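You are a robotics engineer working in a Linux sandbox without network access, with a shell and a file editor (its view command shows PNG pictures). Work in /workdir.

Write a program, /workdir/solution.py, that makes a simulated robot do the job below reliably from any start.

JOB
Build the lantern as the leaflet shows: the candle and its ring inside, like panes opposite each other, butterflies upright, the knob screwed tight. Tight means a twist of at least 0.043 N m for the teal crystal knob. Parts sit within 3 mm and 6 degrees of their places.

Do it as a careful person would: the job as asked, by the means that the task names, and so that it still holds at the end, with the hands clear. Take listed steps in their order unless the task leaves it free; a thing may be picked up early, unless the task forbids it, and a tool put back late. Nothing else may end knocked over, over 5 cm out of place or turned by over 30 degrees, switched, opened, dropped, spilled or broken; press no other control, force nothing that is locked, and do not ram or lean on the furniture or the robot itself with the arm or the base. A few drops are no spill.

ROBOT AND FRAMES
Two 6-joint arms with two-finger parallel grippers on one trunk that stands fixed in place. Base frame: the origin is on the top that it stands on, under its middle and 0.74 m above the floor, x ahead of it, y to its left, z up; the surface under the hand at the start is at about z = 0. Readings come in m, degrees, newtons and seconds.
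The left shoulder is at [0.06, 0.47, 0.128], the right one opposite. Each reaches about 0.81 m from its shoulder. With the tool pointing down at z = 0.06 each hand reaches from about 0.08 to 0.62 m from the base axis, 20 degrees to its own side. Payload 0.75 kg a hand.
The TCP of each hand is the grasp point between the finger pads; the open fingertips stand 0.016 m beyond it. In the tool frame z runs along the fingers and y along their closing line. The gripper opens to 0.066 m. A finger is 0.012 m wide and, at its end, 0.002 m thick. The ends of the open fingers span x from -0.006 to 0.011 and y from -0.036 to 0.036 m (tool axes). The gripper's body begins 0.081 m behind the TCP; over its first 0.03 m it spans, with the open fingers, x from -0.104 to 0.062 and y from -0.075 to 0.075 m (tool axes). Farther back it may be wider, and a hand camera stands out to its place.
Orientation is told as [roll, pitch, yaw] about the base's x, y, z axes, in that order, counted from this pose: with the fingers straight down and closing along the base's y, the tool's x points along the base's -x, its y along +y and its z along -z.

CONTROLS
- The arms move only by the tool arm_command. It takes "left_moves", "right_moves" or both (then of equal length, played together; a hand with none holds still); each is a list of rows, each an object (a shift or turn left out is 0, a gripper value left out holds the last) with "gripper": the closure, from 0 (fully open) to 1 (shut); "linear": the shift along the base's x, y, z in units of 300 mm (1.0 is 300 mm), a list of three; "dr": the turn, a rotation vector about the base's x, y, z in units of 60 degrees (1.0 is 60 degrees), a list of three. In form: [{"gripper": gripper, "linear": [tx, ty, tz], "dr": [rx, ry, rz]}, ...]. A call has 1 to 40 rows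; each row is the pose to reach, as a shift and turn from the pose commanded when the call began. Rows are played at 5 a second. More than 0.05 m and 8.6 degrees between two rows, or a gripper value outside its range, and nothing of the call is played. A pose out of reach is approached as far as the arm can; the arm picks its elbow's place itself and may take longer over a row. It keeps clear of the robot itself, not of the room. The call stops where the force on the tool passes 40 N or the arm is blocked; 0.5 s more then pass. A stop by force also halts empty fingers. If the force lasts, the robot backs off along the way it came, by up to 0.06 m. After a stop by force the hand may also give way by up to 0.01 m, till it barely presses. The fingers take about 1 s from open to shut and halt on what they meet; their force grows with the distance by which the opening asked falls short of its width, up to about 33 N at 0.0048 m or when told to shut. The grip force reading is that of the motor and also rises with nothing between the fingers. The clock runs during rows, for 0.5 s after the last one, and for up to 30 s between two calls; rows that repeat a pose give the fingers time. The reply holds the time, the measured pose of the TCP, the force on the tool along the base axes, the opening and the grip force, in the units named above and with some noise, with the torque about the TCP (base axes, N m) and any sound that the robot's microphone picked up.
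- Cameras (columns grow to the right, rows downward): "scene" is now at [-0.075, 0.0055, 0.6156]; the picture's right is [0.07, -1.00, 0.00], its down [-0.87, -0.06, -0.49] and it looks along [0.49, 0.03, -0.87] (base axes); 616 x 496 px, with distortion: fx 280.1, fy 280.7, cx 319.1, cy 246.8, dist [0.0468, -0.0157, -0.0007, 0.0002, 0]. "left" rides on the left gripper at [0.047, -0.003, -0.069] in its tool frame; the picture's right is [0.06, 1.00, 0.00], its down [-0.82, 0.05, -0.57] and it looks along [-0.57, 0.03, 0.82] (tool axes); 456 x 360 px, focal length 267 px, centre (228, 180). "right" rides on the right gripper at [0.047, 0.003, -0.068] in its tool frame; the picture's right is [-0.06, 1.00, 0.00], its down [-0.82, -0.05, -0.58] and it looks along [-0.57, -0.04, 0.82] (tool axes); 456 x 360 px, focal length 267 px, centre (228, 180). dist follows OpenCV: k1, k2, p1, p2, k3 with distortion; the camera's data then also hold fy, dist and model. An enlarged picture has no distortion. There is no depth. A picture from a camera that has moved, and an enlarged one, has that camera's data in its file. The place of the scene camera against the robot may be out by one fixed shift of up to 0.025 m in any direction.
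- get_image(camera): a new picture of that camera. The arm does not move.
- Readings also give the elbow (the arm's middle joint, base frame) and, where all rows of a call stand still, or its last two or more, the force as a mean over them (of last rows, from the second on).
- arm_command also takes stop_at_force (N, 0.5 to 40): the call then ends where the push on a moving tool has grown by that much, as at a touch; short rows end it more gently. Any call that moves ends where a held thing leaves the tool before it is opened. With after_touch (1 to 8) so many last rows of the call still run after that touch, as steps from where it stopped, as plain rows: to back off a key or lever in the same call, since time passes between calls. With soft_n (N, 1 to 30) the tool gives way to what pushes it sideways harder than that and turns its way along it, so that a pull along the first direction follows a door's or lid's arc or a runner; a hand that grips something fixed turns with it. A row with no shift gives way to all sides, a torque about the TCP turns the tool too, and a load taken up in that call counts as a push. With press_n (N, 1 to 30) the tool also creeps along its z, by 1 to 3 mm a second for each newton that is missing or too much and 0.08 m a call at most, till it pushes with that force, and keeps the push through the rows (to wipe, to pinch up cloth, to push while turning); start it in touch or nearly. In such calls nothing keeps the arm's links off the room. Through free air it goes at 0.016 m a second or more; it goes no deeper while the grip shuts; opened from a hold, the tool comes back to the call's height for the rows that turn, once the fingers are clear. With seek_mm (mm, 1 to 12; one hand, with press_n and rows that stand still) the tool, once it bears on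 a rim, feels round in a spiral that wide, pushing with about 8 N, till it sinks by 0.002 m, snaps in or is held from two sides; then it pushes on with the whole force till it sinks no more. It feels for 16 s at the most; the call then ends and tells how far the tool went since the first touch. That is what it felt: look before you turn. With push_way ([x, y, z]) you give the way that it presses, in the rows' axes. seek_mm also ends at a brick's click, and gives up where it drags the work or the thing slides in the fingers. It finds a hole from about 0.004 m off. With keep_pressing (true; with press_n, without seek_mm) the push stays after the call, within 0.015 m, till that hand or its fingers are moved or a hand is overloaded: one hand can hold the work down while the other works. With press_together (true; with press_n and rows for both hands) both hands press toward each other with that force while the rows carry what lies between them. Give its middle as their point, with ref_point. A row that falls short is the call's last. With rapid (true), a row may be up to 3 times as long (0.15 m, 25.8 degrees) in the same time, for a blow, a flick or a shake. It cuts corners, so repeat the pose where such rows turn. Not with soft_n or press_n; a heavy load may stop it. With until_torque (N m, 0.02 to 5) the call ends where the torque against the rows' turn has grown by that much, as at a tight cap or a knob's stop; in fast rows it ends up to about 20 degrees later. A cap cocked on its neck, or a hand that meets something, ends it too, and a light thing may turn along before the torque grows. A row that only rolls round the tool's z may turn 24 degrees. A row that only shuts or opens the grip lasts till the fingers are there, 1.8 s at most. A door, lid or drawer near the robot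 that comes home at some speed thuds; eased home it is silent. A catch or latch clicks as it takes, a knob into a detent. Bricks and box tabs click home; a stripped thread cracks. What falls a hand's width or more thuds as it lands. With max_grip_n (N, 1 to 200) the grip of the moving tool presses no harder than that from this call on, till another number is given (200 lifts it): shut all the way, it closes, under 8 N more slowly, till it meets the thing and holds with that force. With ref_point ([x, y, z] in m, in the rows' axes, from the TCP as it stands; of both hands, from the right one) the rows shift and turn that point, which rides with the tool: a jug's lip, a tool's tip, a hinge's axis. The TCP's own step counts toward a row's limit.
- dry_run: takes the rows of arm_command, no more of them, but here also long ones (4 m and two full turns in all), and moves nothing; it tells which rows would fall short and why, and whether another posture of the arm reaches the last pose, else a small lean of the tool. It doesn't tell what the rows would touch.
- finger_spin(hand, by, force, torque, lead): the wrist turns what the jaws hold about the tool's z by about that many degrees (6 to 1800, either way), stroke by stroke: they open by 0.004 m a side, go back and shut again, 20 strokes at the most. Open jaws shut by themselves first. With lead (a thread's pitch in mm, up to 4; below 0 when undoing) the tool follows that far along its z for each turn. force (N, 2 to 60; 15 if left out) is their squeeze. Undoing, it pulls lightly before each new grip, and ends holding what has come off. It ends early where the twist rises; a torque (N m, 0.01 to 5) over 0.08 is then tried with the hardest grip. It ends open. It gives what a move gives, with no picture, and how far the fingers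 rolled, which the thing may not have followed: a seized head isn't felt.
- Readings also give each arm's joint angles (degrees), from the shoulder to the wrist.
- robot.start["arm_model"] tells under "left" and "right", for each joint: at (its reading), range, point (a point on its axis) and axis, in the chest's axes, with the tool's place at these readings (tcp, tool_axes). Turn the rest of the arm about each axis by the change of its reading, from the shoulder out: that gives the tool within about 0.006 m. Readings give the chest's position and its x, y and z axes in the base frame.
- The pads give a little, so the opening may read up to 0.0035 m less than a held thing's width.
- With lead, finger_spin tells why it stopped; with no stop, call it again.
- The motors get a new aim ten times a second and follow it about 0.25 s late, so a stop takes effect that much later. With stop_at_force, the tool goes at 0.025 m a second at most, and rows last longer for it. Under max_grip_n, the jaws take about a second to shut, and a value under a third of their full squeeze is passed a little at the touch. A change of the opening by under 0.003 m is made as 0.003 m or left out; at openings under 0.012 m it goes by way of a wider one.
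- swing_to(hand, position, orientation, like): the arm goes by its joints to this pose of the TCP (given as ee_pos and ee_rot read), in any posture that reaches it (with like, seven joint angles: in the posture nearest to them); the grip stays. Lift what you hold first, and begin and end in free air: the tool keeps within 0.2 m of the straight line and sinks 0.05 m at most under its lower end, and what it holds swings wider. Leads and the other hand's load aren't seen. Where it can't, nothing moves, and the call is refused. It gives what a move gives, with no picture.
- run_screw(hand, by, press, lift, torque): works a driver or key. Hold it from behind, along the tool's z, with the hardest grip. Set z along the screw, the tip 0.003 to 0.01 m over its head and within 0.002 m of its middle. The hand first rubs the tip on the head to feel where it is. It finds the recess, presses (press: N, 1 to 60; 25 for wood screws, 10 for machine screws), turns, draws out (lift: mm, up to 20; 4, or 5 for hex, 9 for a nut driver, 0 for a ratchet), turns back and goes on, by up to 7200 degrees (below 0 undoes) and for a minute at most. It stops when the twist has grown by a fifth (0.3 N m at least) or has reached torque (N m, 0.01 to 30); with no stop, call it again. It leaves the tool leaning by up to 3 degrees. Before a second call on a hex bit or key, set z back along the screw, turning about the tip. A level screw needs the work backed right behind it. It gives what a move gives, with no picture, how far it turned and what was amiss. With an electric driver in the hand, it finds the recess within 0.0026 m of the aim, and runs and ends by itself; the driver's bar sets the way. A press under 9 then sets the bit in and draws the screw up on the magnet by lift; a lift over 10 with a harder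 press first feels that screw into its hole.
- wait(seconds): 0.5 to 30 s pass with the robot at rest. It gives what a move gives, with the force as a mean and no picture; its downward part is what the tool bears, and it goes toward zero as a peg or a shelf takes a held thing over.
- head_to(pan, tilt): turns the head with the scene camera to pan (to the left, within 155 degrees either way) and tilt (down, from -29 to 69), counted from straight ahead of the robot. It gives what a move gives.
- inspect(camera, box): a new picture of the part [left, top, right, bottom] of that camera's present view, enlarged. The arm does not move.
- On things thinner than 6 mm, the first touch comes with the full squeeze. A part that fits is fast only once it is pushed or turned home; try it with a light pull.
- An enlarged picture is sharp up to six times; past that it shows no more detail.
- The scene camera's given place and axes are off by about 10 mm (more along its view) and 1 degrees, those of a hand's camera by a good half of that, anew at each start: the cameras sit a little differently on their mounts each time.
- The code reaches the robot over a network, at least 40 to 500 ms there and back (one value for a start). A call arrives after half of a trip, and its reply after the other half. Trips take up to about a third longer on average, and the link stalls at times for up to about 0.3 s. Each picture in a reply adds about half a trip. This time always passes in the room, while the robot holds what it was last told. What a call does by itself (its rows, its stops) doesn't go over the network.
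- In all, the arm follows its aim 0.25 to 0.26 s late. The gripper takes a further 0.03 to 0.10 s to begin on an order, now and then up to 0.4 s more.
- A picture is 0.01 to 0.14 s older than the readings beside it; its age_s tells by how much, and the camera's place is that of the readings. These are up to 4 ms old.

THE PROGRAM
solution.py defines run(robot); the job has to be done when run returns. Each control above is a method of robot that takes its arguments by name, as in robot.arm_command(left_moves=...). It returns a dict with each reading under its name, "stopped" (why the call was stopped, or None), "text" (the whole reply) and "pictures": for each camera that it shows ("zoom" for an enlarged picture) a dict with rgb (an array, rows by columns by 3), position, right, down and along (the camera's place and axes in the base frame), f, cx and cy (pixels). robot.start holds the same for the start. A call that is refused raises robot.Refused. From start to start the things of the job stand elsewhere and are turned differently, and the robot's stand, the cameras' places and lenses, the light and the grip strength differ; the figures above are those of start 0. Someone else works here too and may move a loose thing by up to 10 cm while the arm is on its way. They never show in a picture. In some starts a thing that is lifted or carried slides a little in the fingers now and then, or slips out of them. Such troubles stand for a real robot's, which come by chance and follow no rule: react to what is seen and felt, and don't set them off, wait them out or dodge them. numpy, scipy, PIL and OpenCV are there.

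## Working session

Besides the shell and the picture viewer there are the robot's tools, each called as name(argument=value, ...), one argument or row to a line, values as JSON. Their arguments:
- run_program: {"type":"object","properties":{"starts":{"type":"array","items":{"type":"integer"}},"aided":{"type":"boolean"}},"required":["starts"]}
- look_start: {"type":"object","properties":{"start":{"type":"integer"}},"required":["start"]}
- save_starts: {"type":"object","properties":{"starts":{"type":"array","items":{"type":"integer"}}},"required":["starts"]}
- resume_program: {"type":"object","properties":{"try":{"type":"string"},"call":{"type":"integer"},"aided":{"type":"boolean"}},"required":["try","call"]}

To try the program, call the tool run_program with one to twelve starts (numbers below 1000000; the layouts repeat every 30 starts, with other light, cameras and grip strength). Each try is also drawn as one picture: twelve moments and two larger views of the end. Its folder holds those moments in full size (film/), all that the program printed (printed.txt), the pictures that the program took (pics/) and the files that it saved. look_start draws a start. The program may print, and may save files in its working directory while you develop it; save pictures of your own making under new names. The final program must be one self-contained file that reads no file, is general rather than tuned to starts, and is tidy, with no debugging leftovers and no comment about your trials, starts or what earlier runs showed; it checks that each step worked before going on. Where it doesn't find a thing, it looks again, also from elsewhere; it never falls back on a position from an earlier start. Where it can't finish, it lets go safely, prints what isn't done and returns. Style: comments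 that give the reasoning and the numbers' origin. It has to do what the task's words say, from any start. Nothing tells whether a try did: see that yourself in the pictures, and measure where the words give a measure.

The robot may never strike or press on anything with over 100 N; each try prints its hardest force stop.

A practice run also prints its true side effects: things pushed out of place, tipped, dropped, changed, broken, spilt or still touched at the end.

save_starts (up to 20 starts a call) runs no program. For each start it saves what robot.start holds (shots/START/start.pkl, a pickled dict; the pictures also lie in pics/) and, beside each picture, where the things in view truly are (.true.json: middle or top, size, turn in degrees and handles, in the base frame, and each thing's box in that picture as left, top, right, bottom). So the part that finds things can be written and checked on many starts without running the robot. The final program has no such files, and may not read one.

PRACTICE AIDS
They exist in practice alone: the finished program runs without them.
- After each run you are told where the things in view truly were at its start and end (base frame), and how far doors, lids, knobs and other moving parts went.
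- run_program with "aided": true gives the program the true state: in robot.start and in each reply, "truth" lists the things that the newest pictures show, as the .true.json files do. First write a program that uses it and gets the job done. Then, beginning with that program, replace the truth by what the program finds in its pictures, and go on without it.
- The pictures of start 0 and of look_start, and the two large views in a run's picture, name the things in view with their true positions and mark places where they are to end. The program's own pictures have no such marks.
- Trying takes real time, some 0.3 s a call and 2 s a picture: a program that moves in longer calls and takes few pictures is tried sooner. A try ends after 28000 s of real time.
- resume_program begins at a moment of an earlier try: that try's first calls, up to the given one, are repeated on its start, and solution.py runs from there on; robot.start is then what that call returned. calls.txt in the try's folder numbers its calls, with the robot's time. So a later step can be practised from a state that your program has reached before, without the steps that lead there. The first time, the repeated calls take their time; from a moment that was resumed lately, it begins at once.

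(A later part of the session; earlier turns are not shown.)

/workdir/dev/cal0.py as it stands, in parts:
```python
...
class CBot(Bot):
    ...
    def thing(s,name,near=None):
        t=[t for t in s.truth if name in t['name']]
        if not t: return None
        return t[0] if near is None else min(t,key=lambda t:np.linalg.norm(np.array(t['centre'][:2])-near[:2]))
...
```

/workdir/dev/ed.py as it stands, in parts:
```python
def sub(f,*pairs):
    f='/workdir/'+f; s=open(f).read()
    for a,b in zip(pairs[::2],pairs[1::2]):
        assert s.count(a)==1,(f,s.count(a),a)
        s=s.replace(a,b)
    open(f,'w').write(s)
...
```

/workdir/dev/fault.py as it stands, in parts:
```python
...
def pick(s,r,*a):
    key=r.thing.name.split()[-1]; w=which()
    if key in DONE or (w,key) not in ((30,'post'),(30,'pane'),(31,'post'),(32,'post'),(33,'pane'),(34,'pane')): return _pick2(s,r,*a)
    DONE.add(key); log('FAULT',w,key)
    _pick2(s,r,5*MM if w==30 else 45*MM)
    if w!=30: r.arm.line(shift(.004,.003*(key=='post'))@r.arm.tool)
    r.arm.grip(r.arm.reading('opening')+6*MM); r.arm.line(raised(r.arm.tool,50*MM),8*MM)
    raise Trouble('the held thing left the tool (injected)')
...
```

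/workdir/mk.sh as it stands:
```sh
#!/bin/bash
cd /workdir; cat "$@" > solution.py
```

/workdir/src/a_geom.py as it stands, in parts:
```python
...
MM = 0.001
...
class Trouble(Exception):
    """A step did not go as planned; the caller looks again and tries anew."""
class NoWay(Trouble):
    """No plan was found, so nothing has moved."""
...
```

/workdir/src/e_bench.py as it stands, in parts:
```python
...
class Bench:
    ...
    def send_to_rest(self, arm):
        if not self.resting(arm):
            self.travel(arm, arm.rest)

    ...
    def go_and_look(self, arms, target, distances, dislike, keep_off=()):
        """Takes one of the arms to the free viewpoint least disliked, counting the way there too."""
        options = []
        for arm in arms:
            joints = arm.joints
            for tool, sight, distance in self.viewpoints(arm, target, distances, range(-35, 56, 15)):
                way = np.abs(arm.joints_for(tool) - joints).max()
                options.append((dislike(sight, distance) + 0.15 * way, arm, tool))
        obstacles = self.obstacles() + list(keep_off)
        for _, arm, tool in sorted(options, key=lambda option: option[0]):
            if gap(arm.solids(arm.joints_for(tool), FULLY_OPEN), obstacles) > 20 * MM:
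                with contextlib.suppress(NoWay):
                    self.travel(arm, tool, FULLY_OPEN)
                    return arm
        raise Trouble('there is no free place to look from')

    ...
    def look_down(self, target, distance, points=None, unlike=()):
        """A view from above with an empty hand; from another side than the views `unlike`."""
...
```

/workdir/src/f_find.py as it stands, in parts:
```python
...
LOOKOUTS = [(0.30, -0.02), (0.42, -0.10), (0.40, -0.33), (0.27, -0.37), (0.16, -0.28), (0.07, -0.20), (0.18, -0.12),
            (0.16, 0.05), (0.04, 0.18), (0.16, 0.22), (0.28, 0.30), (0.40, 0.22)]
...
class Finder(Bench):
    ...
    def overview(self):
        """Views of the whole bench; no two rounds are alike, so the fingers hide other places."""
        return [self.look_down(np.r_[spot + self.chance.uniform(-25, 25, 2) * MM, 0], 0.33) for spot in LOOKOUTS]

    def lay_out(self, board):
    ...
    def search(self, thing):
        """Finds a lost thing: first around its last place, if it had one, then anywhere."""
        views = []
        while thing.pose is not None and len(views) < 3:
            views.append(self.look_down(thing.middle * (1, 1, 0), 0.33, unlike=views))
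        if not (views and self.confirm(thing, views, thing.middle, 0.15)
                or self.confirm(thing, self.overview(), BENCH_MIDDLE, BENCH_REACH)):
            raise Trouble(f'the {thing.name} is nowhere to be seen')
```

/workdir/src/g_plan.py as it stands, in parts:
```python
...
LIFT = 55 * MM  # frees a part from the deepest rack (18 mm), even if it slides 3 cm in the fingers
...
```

```bash
cd /workdir && cat src/h_hands.py
```

```text
# ------------------------------------------------------------------------------------- handling

# Spreads for fit(), in tool axes: between the pads a part can slide and pivot, but do little else.
IN_FINGERS = np.r_[3 * MM, 1 * MM, 3 * MM, 0.6 * DEG, 5 * DEG, 1.2 * DEG]
# What is left of a camera's error after the calibration.
CAMERA_DOUBT = np.r_[[1.5 * MM] * 3, [0.25 * DEG] * 3]
FINE = 4 * MM  # the step with which an arm strays least, by a third of a millimetre


class Handler(Planner):
    """Picks parts up and puts them in."""

    @staticmethod
    def holds(arm):
        """Shut on nothing, the fingers read under half a millimetre; on a pane, nearly two."""
        return arm.reading('opening') > 0.8 * MM

    # ---- picking up

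    def eye_up(self, arm, thing):
        """Brings the pose of a thing just ahead of the hand up to date, by the hand's own camera."""
        shape, middle = self.look_of(thing), shift(*thing.middle)
        view = self.view(arm, around(shape, thing.pose, 15 * MM))
        self.screen(thing, view)
        poses = [middle @ turn(Z, yaw * DEG) @ inverse(middle) @ thing.pose for yaw in range(-20, 21, 2)]
        shifts = grid(12 * MM, 1.5 * MM)
        moved = best_of(self.refine(shape, guess, view)
                        for guess in peaks(scan(shape, poses, shifts, view, 1 * MM), poses, shifts, 2))
        unmoved = self.refine(shape, thing.pose, view)
        pose, share = moved if moved[1] > unmoved[1] + CLEARLY else unmoved
        if share < 0.8 * SEEN:
            thing.lost, thing.on = True, None
            raise Trouble(f'the {thing.name} is not where it should be')
        self.place(thing, pose)

    def reach_for(self, arm, thing, grasp):
        """Brings the open fingers round a thing, after a last look from the stand-off."""
        def stand_off():
            return arm.eased(thing.pose @ grasp @ shift(z=-STAND_OFF))

        self.make_room(arm, arm.solids(arm.joints_for(thing.pose @ grasp)))
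        self.travel(arm, stand_off(), opening_for(thing.shape, 11 * MM))
        for _ in range(3):
            # Posts hide each other and a pane shows only its edge, so their whole rack is gone by.
            self.eye_up(arm, thing.on if thing.on in self.racks else thing)
            if apart(arm.tool, stand_off())[0] < 5 * MM:
                break
            arm.line(stand_off(), 10 * MM)
        self.close_in(arm, thing.shape, thing.pose @ grasp)

    def close_in(self, arm, shape, goal):
        if not arm.line_up(goal, -goal[:3, Z], 1 * MM):
            self.let_go(arm, shape)
            raise Trouble(f'the fingers did not get round the {shape.name}')
        arm.nudge(-goal[:3, Z] * (inverse(goal) @ arm.tool)[Z, 3])

    def close_on(self, arm, shape, force=200):
        """The pads give by up to 3.5 mm, so the opening may read that much less than the width."""
        if not (-5 * MM < arm.grip(0, force) - HANDLING[shape].width < 4 * MM and self.holds(arm)):
            self.let_go(arm, shape)
            raise Trouble(f'the fingers missed the {shape.name}')

    @staticmethod
    def let_go(arm, shape):
        tool, arm.load = arm.tool, None
        arm.grip(max(opening_for(shape, 7 * MM), arm.reading('opening')))
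        arm.line(arm.eased(tool @ shift(z=-STAND_OFF)), 10 * MM)

    def pick(self, plan, lift=LIFT):
        arm, thing = plan.arm, plan.thing
        self.tried[arm, thing, plan.tilt] += 1
        thing.pose = plan.source
        self.reach_for(arm, thing, plan.grasp)
        self.close_on(arm, thing.shape)
        thing.slot = (thing.on, thing.pose) if thing.on in self.racks else None
        arm.load, arm.in_hand, thing.on = thing, inverse(arm.tool) @ thing.pose, None
        arm.line(raised(arm.tool, lift), 8 * MM)

    # ---- watching

    def register(self, view, carrier):
        """Corrects a view's camera so that the lantern or a rack is where it is noted; only their relation matters."""
        loads = [solid for arm in self.arms if arm.load for solid in arm.load.shape.at(arm.held)]
        view.hide(self.solids(but=[carrier, *self.riders(carrier)]) + loads)
        seen, share = fit(self.look_of(carrier), carrier.pose, [view], shift(*carrier.middle), CAMERA_DOUBT, 2.5 * MM)
        if share < 0.7 * SEEN or apart(seen, carrier.pose)[0] > 5 * MM:
            carrier.lost = True
            raise Trouble(f'the {carrier.name} and its parts are not as they were')
        view.camera, view.agreement = carrier.pose @ inverse(seen) @ view.camera, share
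        view.hide(self.solids())
        return view

    def watch(self, arm, seat, unlike=None):
        """The other hand's view of the load and its seat; from a new side if views are given to differ from."""
        shape, watcher = arm.load.shape, arm.other
        mouth = raised(seat, HANDLING[shape].entry)
        points = np.vstack([around(shape, arm.held, 10 * MM), *(apply(mouth, square(70, z)) for z in (0, -25))])
        if unlike is None:
            return self.register(self.view(watcher, points), self.base)
        foot = shape.solids[0].points
        foot = foot[foot[:, Z] < 1 * MM][::3]
        key_points = np.vstack([apply(raised(mouth, height), foot) for height in (2 * MM, HOVER, HOVER + 20 * MM)])
        way_down = [solid for height in np.arange(0, HANDLING[shape].entry + HOVER, 50 * MM)
                    for solid in arm.solids(arm.joints_for(raised(seat, height) @ inverse(arm.in_hand)))]
        view = self.look_across(watcher, key_points, points, way_down + arm.solids(loaded=True), unlike)
        return self.register(view, self.base)

    @staticmethod
    def gauge(arm, in_hand, views, slide):
        """Measures the load's pose; from in_hand it may have pivoted between the pads, or slid that far."""
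        shape, tool = arm.load.shape, arm.tool
        pads, held = tool @ shift(z=HANDLING[shape].depth), tool @ in_hand
        poses = [pads @ turn(Y, pivot * DEG) @ inverse(pads) @ held for pivot in np.arange(-30, 31, 1.5)]
        shifts = grid(slide, 1.5 * MM, tool[:3, X], tool[:3, Z])
        scores = sum(scan(shape, poses, shifts, view, 1 * MM) for view in views)
        unmoved = fit(shape, held, views, pads, IN_FINGERS)
        # The coarse search hardly notices a slide along long edges, so every slide straight down is fitted too.
        slid = [raised(unmoved[0], -drop) for drop in np.arange(3 * MM, slide, 3 * MM)]
        moved = best_of(fit(shape, pose, views, pads, IN_FINGERS) for pose in peaks(scores, poses, shifts, 4) + slid)
        pose, share = moved if moved[1] > unmoved[1] + CLEARLY / 2 else unmoved
        if share < 0.6 * SEEN:
            raise Trouble(f'the {shape.name} cannot be made out in the hand')
        return pose

    def seen_off(self, arm, seat):
        """How far the other hand's camera sees the load over its seat, beside it, and leaning."""
        offset = difference(seat, self.gauge(arm, arm.in_hand, [self.watch(arm, seat)], 3 * MM))
        return np.array([offset[Z], np.linalg.norm(offset[:2]), np.linalg.norm(offset[3:5])])

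    def stands_at(self, part, carrier, seat, watcher):
        """Whether a view from the side shows a part at that place in the lantern or a rack; up to three are tried."""
        shape, views, found = part.shape, [], False
        key_points = apply(seat, shape.points[::len(shape.points) // 40])
        # The posts alone meet half of a pane's outline, so more is asked of a part not felt going in.
        needed = SEEN * (1.2 if part.lost else 0.8)
        part.pose, part.on, part.lost = seat, carrier, False
        try:
            for arm in (watcher, watcher.other, watcher):
                views.append(self.look_across(arm, key_points, around(shape, seat, 35 * MM), (), views))
                self.screen(part, self.register(views[-1], carrier))
                pose, share = fit(shape, seat, views[-1:], shift(*part.middle), ANYHOW * (0.3, 0.3, 1, 0.3, 0.3, 2))
                # Sideways the fit is loose, since 3 mm of each end of a pane are hidden in a groove.
                found = share > needed and (abs(shape.middle(pose) - part.middle) / MM < (4.5, 4.5, 2.5)).all()
                if found:
                    break
                self.send_to_rest(arm)
        finally:
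            if not found:
                part.on, part.lost = None, True
        return found

    # ---- putting in

    @staticmethod
    def height_over(arm, seat):
        return arm.held[Z, 3] - seat[Z, 3]

    def lower(self, arm, seat, height, step=FINE):
        """Lowers the load in steps to a height over its seat, or until it stays behind; returns how high it is.

        The arm is a spring of about 0.6 N a millimetre, so a few millimetres of lag are a light push.
        """
        aim = self.height_over(arm, seat)
        while aim > height and self.height_over(arm, seat) < aim + 3 * MM + step / 3:
            drop, aim = min(step, aim - height), max(aim - step, height)
            if step > FINE:
                arm.line(raised(seat, aim) @ inverse(arm.in_hand), 5 * MM, free=False)
            else:
                arm.nudge(-drop * UP)
        return self.height_over(arm, seat)

    def enter(self, arm, seat, attempt):
        """Lowers the hovering load into its seat, and tells whether it is home."""
        entry = HANDLING[arm.load.shape].entry
        deep, inside = entry > 20 * MM, max(entry - 14 * MM, -1 * MM)
        # Should the same aim fail twice, the fault is in the aim; so then it is varied.
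        aim = shift(*self.chance.normal(0, 0.8 * MM * (attempt > 1), 2)) @ seat
        arm.line(raised(aim, entry + 20 * MM) @ inverse(arm.in_hand), 10 * MM)
        if (not arm.line_up(raised(aim, entry) @ inverse(arm.in_hand), UP, 0.5 * MM, arm.in_hand)
                or self.lower(arm, aim, inside) > inside + 6 * MM):
            return False
        if deep:
            # A pane that catches on a post does not hold the hand back, but pivots by 20 degrees.
            if (self.seen_off(arm, seat) > (entry - 5 * MM, 12 * MM, 8 * DEG)).any():
                return False
            if self.lower(arm, aim, 5 * MM, 15 * MM) < 10 * MM:
                self.lower(arm, aim, -1 * MM)
            # One that has missed a groove goes down nearly as far, but spreads the posts by 4 degrees.
            if self.watch(arm, seat).agreement < 0.9 * SEEN:
                return False
        if 1.5 * MM < self.height_over(arm, seat) < 10 * MM:
            arm.press(4)
        # If a part always stops as high, that is its seat and the height was gauged wrongly.
        if deep:
            return self.height_over(arm, seat) < (3 + 1.5 * attempt) * MM
        return (self.height_over(arm, seat) < (3 + 0.5 * attempt) * MM
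                and (self.seen_off(arm, seat) < (min(entry / 2, 3 * MM) + attempt * MM, 4 * MM, 6 * DEG)).all())

    def insert(self, arm, seat):
        """Fits the load to the lantern. Whatever else happens, it is not left half in."""
        part, as_taken, hover = arm.load, arm.in_hand, HANDLING[arm.load.shape].entry + HOVER
        # It comes in higher than need be, since it may have slid down on the way.
        self.travel(arm, arm.eased(raised(seat, hover + 15 * MM) @ inverse(arm.in_hand)))
        for attempt in range(6):
            views, home = [], False
            for _ in range(2):
                views.append(self.watch(arm, seat, views))
            arm.in_hand = inverse(arm.tool) @ self.gauge(arm, as_taken, views, 39 * MM)
            self.travel(arm.other, arm.other.tool_at(views[0].joints))  # back to the better of the two views
            try:
                home = self.enter(arm, seat, attempt)
            finally:
                if not home:
                    arm.line(raised(arm.tool, hover - self.height_over(arm, seat)), 8 * MM)
            if home:
                part.pose, part.on = seat, self.base
                self.let_go(arm, part.shape)
                if not self.stands_at(part, self.base, seat, arm.other):
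                    raise Trouble(f'the {part.name} has not stayed in its seat')
                return
        raise Trouble(f'the {part.name} does not go in')

    def set_down(self, arm, pose):
        """Lowers the load, which is over that pose, until it rests."""
        thing = arm.load
        self.lower(arm, pose, -3 * MM, 6 * MM)
        self.place(thing, pose)
        self.let_go(arm, thing.shape)
        self.eye_up(arm, thing)

    def carry_to(self, arm, pose):
        self.travel(arm, raised(pose, LIFT) @ inverse(arm.in_hand))
        arm.line_up(raised(pose, HOVER) @ inverse(arm.in_hand), UP, 1 * MM, arm.in_hand)
        self.set_down(arm, pose)
```

```bash
cd /workdir && cat src/i_job.py
```

```text
# -------------------------------------------------------------------------------------- the job

# Where the parts go, in the base's axes and the leaflet's order. The knob first rests on its thread.
SEATS = [(CANDLE, shift(z=20 * MM)), (RING, shift(z=26 * MM)),
         *((POST, shift(x * MM, y * MM, 7 * MM)) for y in (-44, 44) for x in (44, -44)),
         *((shape, turn(Z, side * DEG) @ shift(0, 44 * MM, 20 * MM))
           for shape, side in ((BUTTERFLY, 0), (BUTTERFLY, 180), (PANE, 270), (PANE, 90))),
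         (ROOF, shift(z=126.5 * MM)), (KNOB, shift(z=172.5 * MM))]
THREAD, PITCH = 6 * MM, 1 * MM  # the knob sinks by so much in all, and in each turn


class Builder(Handler):
    """Puts the lantern together."""

    def __init__(self, robot):
        super().__init__(robot)
        self.goal = None  # the seat of the part in hand, turned to suit the hand, in the base's axes
        self.base_moves = 4  # how often moving the base may still be tried
        self.tight = False

    def open_seats(self):
        fitted = self.riders(self.base)
        return [(shape, seat) for shape, seat in SEATS
                if not any(part.shape is shape and apart(self.base.pose @ seat, part.pose)[0] < 20 * MM
                           for part in fitted)]

    def lay_anew(self, part, target):
        """Lays a part down elsewhere, from where it can be brought to the target."""
        plan, self.goal = self.relay(part, target), None
        if plan is None:
            raise Trouble(f'no arm can bring the {part.name} to its place')
        self.pick(plan)
        self.carry_to(plan.arm, plan.target)

    def move_base(self):
        """Brings the base to the workplace. Its cup gives the fingers only 5 mm, so it skims over the board."""
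        base, self.goal = self.base, None
        self.base_moves -= 1
        for part in (self.candle, self.ring, self.roof, self.knob):
            if not part.lost and gap(BASE.at(WORKPLACE), part.shape.at(part.pose)) < 0:
                self.lay_anew(part, WORKPLACE @ dict(SEATS)[part.shape])
        others = self.solids(but=[self.board, base])
        places = self.free_places(base, WORKPLACE[:3, 3], turn(Z, heading(WORKPLACE)), 22 * MM)
        plans = (plan for place in itertools.islice(places, 0, 60, 6) for plan in self.plans(base, base.pose, place))
        if plan := next(plans, None):
            clear = all(gap(BASE.at(pose), others) > 3 * MM for pose in straight(plan.source, plan.target, 10 * MM))
            self.pick(plan, 6 * MM if clear else LIFT)
            plan.arm.line(raised(plan.target, 6 * MM if clear else LIFT) @ inverse(plan.arm.in_hand), 8 * MM)
            self.set_down(plan.arm, plan.target)
            if apart(base.pose, plan.target)[0] > 15 * MM:
                raise Trouble('the base has stayed behind')
        self.base_moves = 0

    def fetch(self, shape, seat):
        """Takes up a part for a seat. Where it first has to be laid another way round, only that is done."""
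        target = self.base.pose @ seat
        parts = [part for part in self.things if part.shape is shape and part.on is not self.base]
        for part in parts:
            if part.lost:
                # What slips from the fingers over its slot or its seat may well drop into it.
                places = [place for place in (part.slot, (self.base, target))
                          if place and part.pose is not None and apart(part.pose, place[1])[0] < 0.16]
                if any(self.stands_at(part, *place, self.arms[1]) for place in places):
                    return
                self.search(part)
        plans = [plan for part in parts for plan in self.plans(part, part.pose, target)]
        if plans:
            plan = min(plans, key=lambda plan: plan.cost)
            self.goal = inverse(self.base.pose) @ plan.target
            self.pick(plan)
        else:
            self.lay_anew(parts[0], target)

    def screw(self):
        """Turns the knob down in strokes of three quarters of a turn, each with a new grip on its flats."""
        knob, grasp = self.knob, grasp_on(KNOB, 0)
        arm = min(self.arms, key=lambda arm: apart(arm.shoulder, knob.pose)[0])
        self.send_to_rest(arm.other)
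        knob.pose = min(KNOB.twins(knob.pose), key=lambda twin: abs(arm.joints_for(twin @ grasp)[5] + 135 * DEG))
        self.reach_for(arm, knob, grasp)
        stops = 0
        for _ in range(13):
            # Under a grip of 10 N the pads ride over the crystal's corners before the thread could strip.
            self.close_on(arm, KNOB, 10)
            turned, stopped = arm.twist(270 * DEG, PITCH)
            # The stop is the thread's end only if a new grip meets it again at once.
            stops = 0 if not stopped else stops + 1 if turned < 60 * DEG else 1
            if stops == 2:
                break
            back = 45 * DEG * round(turned / (45 * DEG))
            knob.pose = knob.pose @ turn(Z, back - turned) @ shift(z=-PITCH * turned / (2 * np.pi))
            arm.grip(opening_for(KNOB, 9 * MM))
            arm.roll(-back)
            if apart(arm.tool, knob.pose @ grasp)[0] > 3 * MM:  # the hand creeps upward as it rolls to and fro
                self.close_in(arm, KNOB, knob.pose @ grasp)
        self.let_go(arm, KNOB)
        on_thread = self.base.pose @ SEATS[-1][1]
        if self.stands_at(knob, self.base, raised(on_thread, -THREAD), arm):
            self.tight = stops == 2
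        if not self.tight:
            raise Trouble('the knob is not tight yet')

    def advance(self):
        """Takes the next step towards the finished lantern."""
        for carrier in (self.base, *self.racks):
            if carrier.lost:
                self.search(carrier)
        seats = self.open_seats()
        arm = next((arm for arm in self.arms if arm.load), None)
        if arm and self.goal is None:
            self.carry_to(arm, arm.load.pose)
        elif arm:
            try:
                self.insert(arm, self.base.pose @ self.goal)
            finally:
                # A part that has not gone in is put back and taken anew, unless a rack makes that harder still.
                self.goal = self.goal if self.base.lost or arm.load in self.posts + self.panes else None
        elif self.base_moves:
            self.move_base()
        elif seats:
            self.fetch(*seats[0])
        else:
            self.screw()

    def feel_loads(self):
        """Notes what has slipped from the fingers as lost, somewhere below the hand."""
        for arm in self.arms:
            if arm.load:
                with contextlib.suppress(Trouble):
                    arm.grip(0)
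                if not self.holds(arm):
                    arm.load.pose, arm.load.lost, arm.load = arm.held, True, None

    def persist(self, step, done=lambda: True):
        """Repeats a step until it is done; gives up after eight mishaps with no part gained in between."""
        mishaps = collections.Counter()
        while True:
            try:
                step()
                if done():
                    return
            except Trouble as trouble:
                print(f'Trying again, as {trouble}.')
                self.feel_loads()
                mishaps[len(self.riders(self.base))] += 1
                if max(mishaps.values()) >= 8:
                    raise

    def build(self):
        for arm in self.arms:
            arm.settle()
        for step in (self.calibrate, self.survey):
            self.persist(step)
        self.persist(self.advance, lambda: self.tight)

    def clear_off(self):
        """Puts back what is still in hand and takes both hands away."""
        for arm in sorted(self.arms, key=lambda arm: not arm.load) * 2:
            with contextlib.suppress(Trouble):
                if arm.load:
                    self.carry_to(arm, arm.load.pose)
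                self.send_to_rest(arm)


def run(robot):
    builder = Builder(robot)
    try:
        builder.build()
        print('The lantern is built and its knob is tight.')
    except (Trouble, robot.Refused) as trouble:
        missing = [shape.name for shape, _ in builder.open_seats()]
        print(f'Giving up, as {trouble}. Not fitted: {", ".join(missing) or "nothing"}. The knob is not tight.')
    builder.clear_off()
```

```bash
cd /workdir && cat dev/ed.py && cat dev/hooks.py && cat dev/dbg.py && cat dev/fault.py && cat dev/lint.py && cat dev/L
```

```text
def sub(f,*pairs):
    f='/workdir/'+f; s=open(f).read()
    for a,b in zip(pairs[::2],pairs[1::2]):
        assert s.count(a)==1,(f,s.count(a),a)
        s=s.replace(a,b)
    open(f,'w').write(s)
def cut(f,a,b,new):
    f='/workdir/'+f; s=open(f).read(); assert s.count(a)==1,(s.count(a),a); i=s.index(a); j=s.index(b,i+1) if b else len(s)
    open(f,'w').write(s[:i]+new+s[j:])
def wrap(cls,name,show,static=False):
    f=getattr(cls,name)
    def g(*a,**k):
        t=time.time(); pre=dict(held=[x.held if x.load else None for x in B.arms])
        try: r=f(*a,**k)
        except Trouble as e: log(name,'TROUBLE',e); raise
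        PRE.update(pre); log(name,show(r,*a,**k),'%.1fs'%(time.time()-t)); return r
    setattr(cls,name,staticmethod(g) if static else g)
PRE={}
def mm(p): return '(%.1f %.1f %.1f)'%tuple(np.array(p)*1e3)
def tru(name,p):
    c=[t for t in PX.truth or [] if t['name'].split()[-1]==name.split()[-1]]
    if not c: return ''
    t=min(c,key=lambda t:np.linalg.norm(t['centre']-p)); return 'TRUE%s t%d'%(mm(t['centre']-p),t['tilt'])
def tilt(T): return angle_between(T[:3,2],(0,0,1))/DEG
wrap(Finder,'confirm',lambda r,s,t,*a:'%s %s v%d'%(t.name,r and mm(t.middle)+' t%.1f '%tilt(t.pose)+tru(t.name,t.middle),len(VIEWS)-1))
wrap(Finder,'adjust',lambda r,s,*a:'n%d med %.2f max %s'%(len(r),np.median(r),np.sort(r)[-3:]))
wrap(Finder,'sort_panes',lambda r,s,*a:(mm(s.board.pose[:3,3]),[p.name[0] for p in s.panes]))
_pick=Handler.pick
def pick(s,r,*a):
    log('== %s %s cost %.2f tilt %d from %s to %s q %s'%(r.thing.name,r.arm.side,r.cost,r.tilt,mm(r.source[:3,3]),mm(r.target[:3,3]),(r.arm.joints_for(r.target@r.grasp)/DEG).astype(int))); _pick(s,r,*a)
    log('picked',fe(r.grasp,inverse(r.arm.in_hand))+' open %.1f'%(r.arm.reading('opening')*1e3))
Handler.pick=pick
_fit=fit; SH=[]
def fit(*a,**k):
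    r=_fit(*a,**k); SH.append(r); del SH[:-40]; return r
def share(p): return '%.2f '%next((s for q,s in SH[::-1] if q is p),-1)
_eye=Handler.eye_up
def eye_up(s,a,t):
    p=t.pose
    try: _eye(s,a,t)
    except Trouble: log('eye_up TROUBLE v%d %.2f'%(len(VIEWS)-1,max(x for _,x in SH[-6:]))); raise
    log('eye_up','v%d '%(len(VIEWS)-1)+share(t.pose)+fe(p,t.pose)+' '+tru(t.name,t.middle))
Handler.eye_up=eye_up
wrap(Handler,'register',lambda r,s,v,c:'v%d %.2f '%(v.id,SH[-1][1])+fe(c.pose,SH[-1][0])+' az %.0f'%(np.arctan2(*(v.eye-s.base.middle)[1::-1])/DEG))
def boff():
    c=[t for t in PX.truth or [] if t['name']=='lantern base']
    if c: PRE['boff']=np.array(c[0]['centre'])-B.base.middle
    return PRE.get('boff',np.zeros(3))
_gauge=Handler.gauge
def gauge(a,ih,views,slide):
    try: r=_gauge(a,ih,views,slide)
    except Trouble as e: log('gauge TROUBLE',e); raise
    log('gauge',share(r)+fe(a.tool@ih,r)+' '+tru(a.load.name,a.load.shape.middle(r)+boff()))
    return r
Handler.gauge=staticmethod(gauge)
wrap(Arm,'line_up',lambda r,a,g,b,w,tip=np.eye(4):'%s '%r+fe(g@tip,a.tool@tip))
wrap(Handler,'lower',lambda r,s,a,seat,h,*x:'%.0f '%(h*1e3)+fe(seat,a.held))
wrap(Arm,'press',lambda r,a,*x:fe(PRE['held'][a.side=='right'],a.held))
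wrap(Handler,'seen_off',lambda r,*a:(r/(MM,MM,DEG)).round(1))
wrap(Handler,'stands_at',lambda r,s,p,c,seat,*a:'%s %s %.2f '%(p.name,r,SH[-1][1])+fe(seat,SH[-1][0]))
wrap(Handler,'enter',lambda r,s,a,*x:'%s %s'%(a.load.name,r))
wrap(Arm,'twist',lambda r,a,*x:(int(r[0]/DEG),r[1],mm(a.tool[:3,3]),a.reading('moment')[2],a.reading('opening'),int(a.joints[5]/DEG)))
_run=run; _init=Builder.__init__; _print=print
def init(s,r):
    global B; B=s; _init(s,r)
Builder.__init__=init
def print(*a,**k):
    if 'file' not in k: log('PRINT',*a,'@','/'.join(f.name for f in traceback.extract_tb(sys.exc_info()[2]) if f.name!='g'))
    _print(*a,**k)
def run(robot):
  global PX
  PX=Proxy(robot)
  try: _run(PX); log('done')
  except Exception: log('FAILED',traceback.format_exc()[-1200:])
  finally: save()

# ======================= development overlay (not part of the final program) =======================
import pickle, time, glob, sys, traceback
np.set_printoptions(precision=2, suppress=True, linewidth=170)
def fe(a,b):
    e=difference(a,b); return '%5.1f %5.1f %5.1f |%5.1f %5.1f %5.1f'%(*(e[:3]/MM),*(e[3:]/DEG))
LOG=open('log.txt','w'); T0=time.time()
def log(*a): print('%4d %5.0f %4.0f'%(PX.n,PX.t,time.time()-T0),*a,file=LOG,flush=True)
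class Proxy:
    def __init__(s,robot):
        s.r=robot; s.start=robot.start; s.Refused=robot.Refused; s.n=0; s.t=0; s.truth=robot.start.get('truth'); s.calls=[]
    def __getattr__(s,name):
        if name.startswith('__'): raise AttributeError(name)
        def f(**k):
            s.n+=1; r=getattr(s.r,name)(**k); s.t=r.get('time_s',s.t); s.truth=r.get('truth')
            s.calls.append((s.n,name,k,{a:b for a,b in r.items() if a not in('pictures','text')}))
            odd=[l for l in r['text'].split('\n') if l and not l.startswith(('left','right','time','chest','head','hardest','stops'))] if name not in ('get_image','inspect') else []
            if odd: log('TEXT',odd)
            return r
        return f
VIEWS=[]
_view=Bench.view
def view(self,arm,points=None):
    v=_view(self,arm,points); v.id=len(VIEWS)
    VIEWS.append(dict(png=cv2.imencode('.png',v.rgb)[1],f=v.f,cx=v.centre[0]+.5,cy=v.centre[1]+.5,T=v.camera,side=arm.side,n=PX.n,truth=PX.truth,
        q=[a.joints for a in self.arms],open=[a.reading('opening') for a in self.arms],err=[a.errors for a in self.arms],mount=[a.mount for a in self.arms],
        things=[(t.name,t.shape.name,t.pose,self.things.index(t.on) if t.on else None,t.lost) for t in self.things],load=[(self.things.index(a.load),a.in_hand) if a.load else None for a in self.arms],
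        tag='/'.join(f.name for f in traceback.extract_stack()[-4:-1])))
    return v
Bench.view=view
def save():
    pickle.dump(dict(views=[],calls=PX.calls),open('state.pkl','wb'))
    for k in range(0,len(VIEWS),80): pickle.dump(VIEWS[k:k+80],open('views%02d.pkl'%(k//80),'wb'))

# fault injection (development only)
STARTS={30: [0.3507, 0.0531, 0.2241, 0.3073, -0.1762, 0.2692], 31: [0.3517, 0.0472, 0.2231, 0.4087, -0.3233, 0.2477], 32: [0.2894, 0.0254, 0.2238, 0.3249, -0.263, 0.2866], 33: [0.3451, 0.0814, 0.2238, 0.2955, -0.1959, 0.2925], 34: [0.3474, 0.0697, 0.2242, 0.3478, -0.2322, 0.2553], 37: [0.3496, 0.0576, 0.2443, 0.3468, -0.3046, 0.2776], 39: [0.3438, 0.0877, 0.2244, 0.2845, -0.2108, 0.285]}
def which(): return next((i for i,p in STARTS.items() if np.abs(np.r_[PX.start['left_ee_pos'],PX.start['right_ee_pos']]-p).max()<.0006),None)
DONE=set(); _pick2=Handler.pick
def pick(s,r,*a):
    key=r.thing.name.split()[-1]; w=which()
    if key in DONE or (w,key) not in ((30,'post'),(30,'pane'),(31,'post'),(32,'post'),(33,'pane'),(34,'pane')): return _pick2(s,r,*a)
    DONE.add(key); log('FAULT',w,key)
    _pick2(s,r,5*MM if w==30 else 45*MM)
    if w!=30: r.arm.line(shift(.004,.003*(key=='post'))@r.arm.tool)
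    r.arm.grip(r.arm.reading('opening')+6*MM); r.arm.line(raised(r.arm.tool,50*MM),8*MM)
    raise Trouble('the held thing left the tool (injected)')
Handler.pick=pick
import ast,builtins,sys,re
s=open(sys.argv[1] if len(sys.argv)>1 else '/workdir/solution.py').read().split('# ======================= development')[0]; t=ast.parse(s)
defs=set(dir(builtins))
for n in ast.walk(t):
    if isinstance(n,(ast.FunctionDef,ast.ClassDef)): defs.add(n.name)
    elif isinstance(n,ast.Name) and isinstance(n.ctx,ast.Store): defs.add(n.id)
    elif isinstance(n,ast.arg): defs.add(n.arg)
    elif isinstance(n,ast.alias): defs.add(n.asname or n.name)
    elif isinstance(n,ast.ExceptHandler): defs.add(n.name)
print('undefined',{n.id for n in ast.walk(t) if isinstance(n,ast.Name)}-defs)
print('unused',[d for d in defs-set(dir(builtins)) if d and len(re.findall(r'\b%s\b'%d,s))==1])
print('long',[i+1 for i,l in enumerate(s.split('\n')) if len(l)>120], len(s.split('\n')))
#!/bin/bash
cut -c1-${W:-135} /workdir/runs/$1/log.txt | sed 's/  */ /g; s/ [0-9.]*s$//; s/-0\.0/0/g; s/\b0\.0\b/0/g' | awk -v a=${2:-0} -v b=${3:-99999} '$1>=a && $1<=b {$2="";$3="";print}' | sed 's/  */ /g'
```

```bash
cd /workdir && python3 - <<'E'
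exec(open('dev/ed.py').read())
sub('src/f_find.py',
'''        return [self.look_down(np.r_[spot + self.chance.uniform(-25, 25, 2) * MM, 0], 0.33) for spot in LOOKOUTS]
''','''        views = []
        for spot in LOOKOUTS:
            with contextlib.suppress(NoWay):  # while one hand is full, the other cannot look everywhere
                views.append(self.look_down(np.r_[spot + self.chance.uniform(-25, 25, 2) * MM, 0], 0.33))
        return views
''',
'''        views = []
        while thing.pose is not None and len(views) < 3:
''','''        for arm in self.arms:
            if arm.load:
                with contextlib.suppress(NoWay):
                    self.send_to_rest(arm)  # it would keep the other from looking straight down
        views = []
        while thing.pose is not None and len(views) < 3:
''')
sub('src/e_bench.py',"raise Trouble('there is no free place to look from')","raise NoWay('there is no free place to look from')")
sub('src/i_job.py',
'''            self.pick(plan, 6 * MM if clear else LIFT)
''','''            self.send_to_rest(plan.arm.other)
            self.pick(plan, 6 * MM if clear else LIFT)
''')
E
grep -n "NoWay" src/*.py; ./mk.sh src/[a-i]_*.py; python3 dev/lint.py; ls runs | tail -15; grep -h "PRINT" runs/039*/log.txt | cut -c1-170 | head -60
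```

```text
src/a_geom.py:32:class NoWay(Trouble):
src/e_bench.py:145:            raise NoWay(f'there is no free way for the {arm.side} arm')
src/e_bench.py:158:            with contextlib.suppress(NoWay):
src/e_bench.py:184:                with contextlib.suppress(NoWay):
src/e_bench.py:187:        raise NoWay('there is no free place to look from')
src/f_find.py:224:            with contextlib.suppress(NoWay):  # while one hand is full, the other cannot look everywhere
src/f_find.py:290:                with contextlib.suppress(NoWay):
undefined set()
unused []
long [] 1782
038_start46
038_start73
038_start8
039_start100
039_start101
039_start102
039_start103
039_start104
039_start105
039_start106
039_start27
039_start30
039_start31
039_start33
039_start5
 728  1390 1448 PRINT The lantern is built and its knob is tight. @ 
 251   622  594 PRINT Trying again, as the left arm stopped in row 4 (left hand): the held thing left the tool; the commanded pose is now the measured one. @ persist/adva
 453  1102 1111 PRINT Trying again, as the base and its parts are not as they were. @ persist/advance/insert/enter/watch/register
 468  1138 1148 PRINT Trying again, as there is no free place to look from. @ persist/advance/search/overview/look_down/go_and_look
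 485  1188 1193 PRINT Trying again, as there is no free place to look from. @ persist/advance/search/overview/look_down/go_and_look
 499  1226 1229 PRINT Trying again, as there is no free place to look from. @ persist/advance/search/overview/look_down/go_and_look
 757  1913 2009 PRINT The lantern is built and its knob is tight. @ 
 748  1566 1624 PRINT The lantern is built and its knob is tight. @ 
 657  1456 1405 PRINT The lantern is built and its knob is tight. @ 
 487   939  966 PRINT Trying again, as the roof is not where it should be. @ persist/advance/fetch/pick/pick/pick/reach_for/eye_up/eye_up
 629  1265 1313 PRINT The lantern is built and its knob is tight. @ 
 654  1486 1514 PRINT The lantern is built and its knob is tight. @ 
 715  1611 1571 PRINT The lantern is built and its knob is tight. @ 
 647  1356 1385 PRINT The lantern is built and its knob is tight. @ 
  99   227  238 PRINT Trying again, as the right arm fell short of its aim. @ persist/advance/move_base/line/follow/move
 226   459  469 PRINT Trying again, as the held thing left the tool (injected). @ persist/advance/fetch/pick
 403   824  789 PRINT Trying again, as the held thing left the tool (injected). @ persist/advance/fetch/pick
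 596  1190 1198 PRINT Trying again, as the left arm stopped in row 7 (left hand): the held thing left the tool; the commanded pose is now the measured one. @ persist/adva
 749  1540 1543 PRINT The lantern is built and its knob is tight. @ 
 172   370  378 PRINT Trying again, as the held thing left the tool (injected). @ persist/advance/fetch/pick
 245   543  481 PRINT Trying again, as the post is nowhere to be seen. @ persist/advance/fetch/search
 359   795  665 PRINT Trying again, as the left arm stopped in row 9 (left hand): the held thing left the tool; the commanded pose is now the measured one. @ persist/adva
 406   893  752 PRINT Trying again, as no arm can bring the post to its place. @ persist/advance/fetch/lay_anew
 406   893  760 PRINT Trying again, as no arm can bring the post to its place. @ persist/advance/fetch/lay_anew
 406   893  768 PRINT Trying again, as no arm can bring the post to its place. @ persist/advance/fetch/lay_anew
 406   893  775 PRINT Trying again, as no arm can bring the post to its place. @ persist/advance/fetch/lay_anew
 406   893  783 PRINT Trying again, as no arm can bring the post to its place. @ persist/advance/fetch/lay_anew
 406   893  791 PRINT Trying again, as no arm can bring the post to its place. @ persist/advance/fetch/lay_anew
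 406   893  798 PRINT Trying again, as no arm can bring the post to its place. @ persist/advance/fetch/lay_anew
 406   893  807 PRINT Trying again, as no arm can bring the post to its place. @ persist/advance/fetch/lay_anew
 406   893  807 PRINT Giving up, as no arm can bring the post to its place. Not fitted: post, butterfly pane, butterfly pane, teal pane, teal pane, roof, knob. The knob i
 366   818  785 PRINT Trying again, as the held thing left the tool (injected). @ persist/advance/fetch/pick
 442   990  933 PRINT Trying again, as no arm can bring the butterfly pane to its place. @ persist/advance/fetch/lay_anew
 442   990  938 PRINT Trying again, as no arm can bring the butterfly pane to its place. @ persist/advance/fetch/lay_anew
 442   990  944 PRINT Trying again, as no arm can bring the butterfly pane to its place. @ persist/advance/fetch/lay_anew
 442   990  950 PRINT Trying again, as no arm can bring the butterfly pane to its place. @ persist/advance/fetch/lay_anew
 442   990  956 PRINT Trying again, as no arm can bring the butterfly pane to its place. @ persist/advance/fetch/lay_anew
 442   990  962 PRINT Trying again, as no arm can bring the butterfly pane to its place. @ persist/advance/fetch/lay_anew
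 442   990  968 PRINT Trying again, as no arm can bring the butterfly pane to its place. @ persist/advance/fetch/lay_anew
 442   990  975 PRINT Trying again, as no arm can bring the butterfly pane to its place. @ persist/advance/fetch/lay_anew
 442   990  975 PRINT Giving up, as no arm can bring the butterfly pane to its place. Not fitted: butterfly pane, teal pane, teal pane, roof, knob. The knob is not tight.
 685  1532 1551 PRINT The lantern is built and its knob is tight. @ 
```

```bash
cd /workdir && mkdir -p bak/c8a && cp src/*.py bak/c8a/ && ./mk.sh src/[a-i]_*.py dev/dbg.py dev/hooks.py && python3 -c "import ast;ast.parse(open('solution.py').read())"
```

```text
(no output)
```

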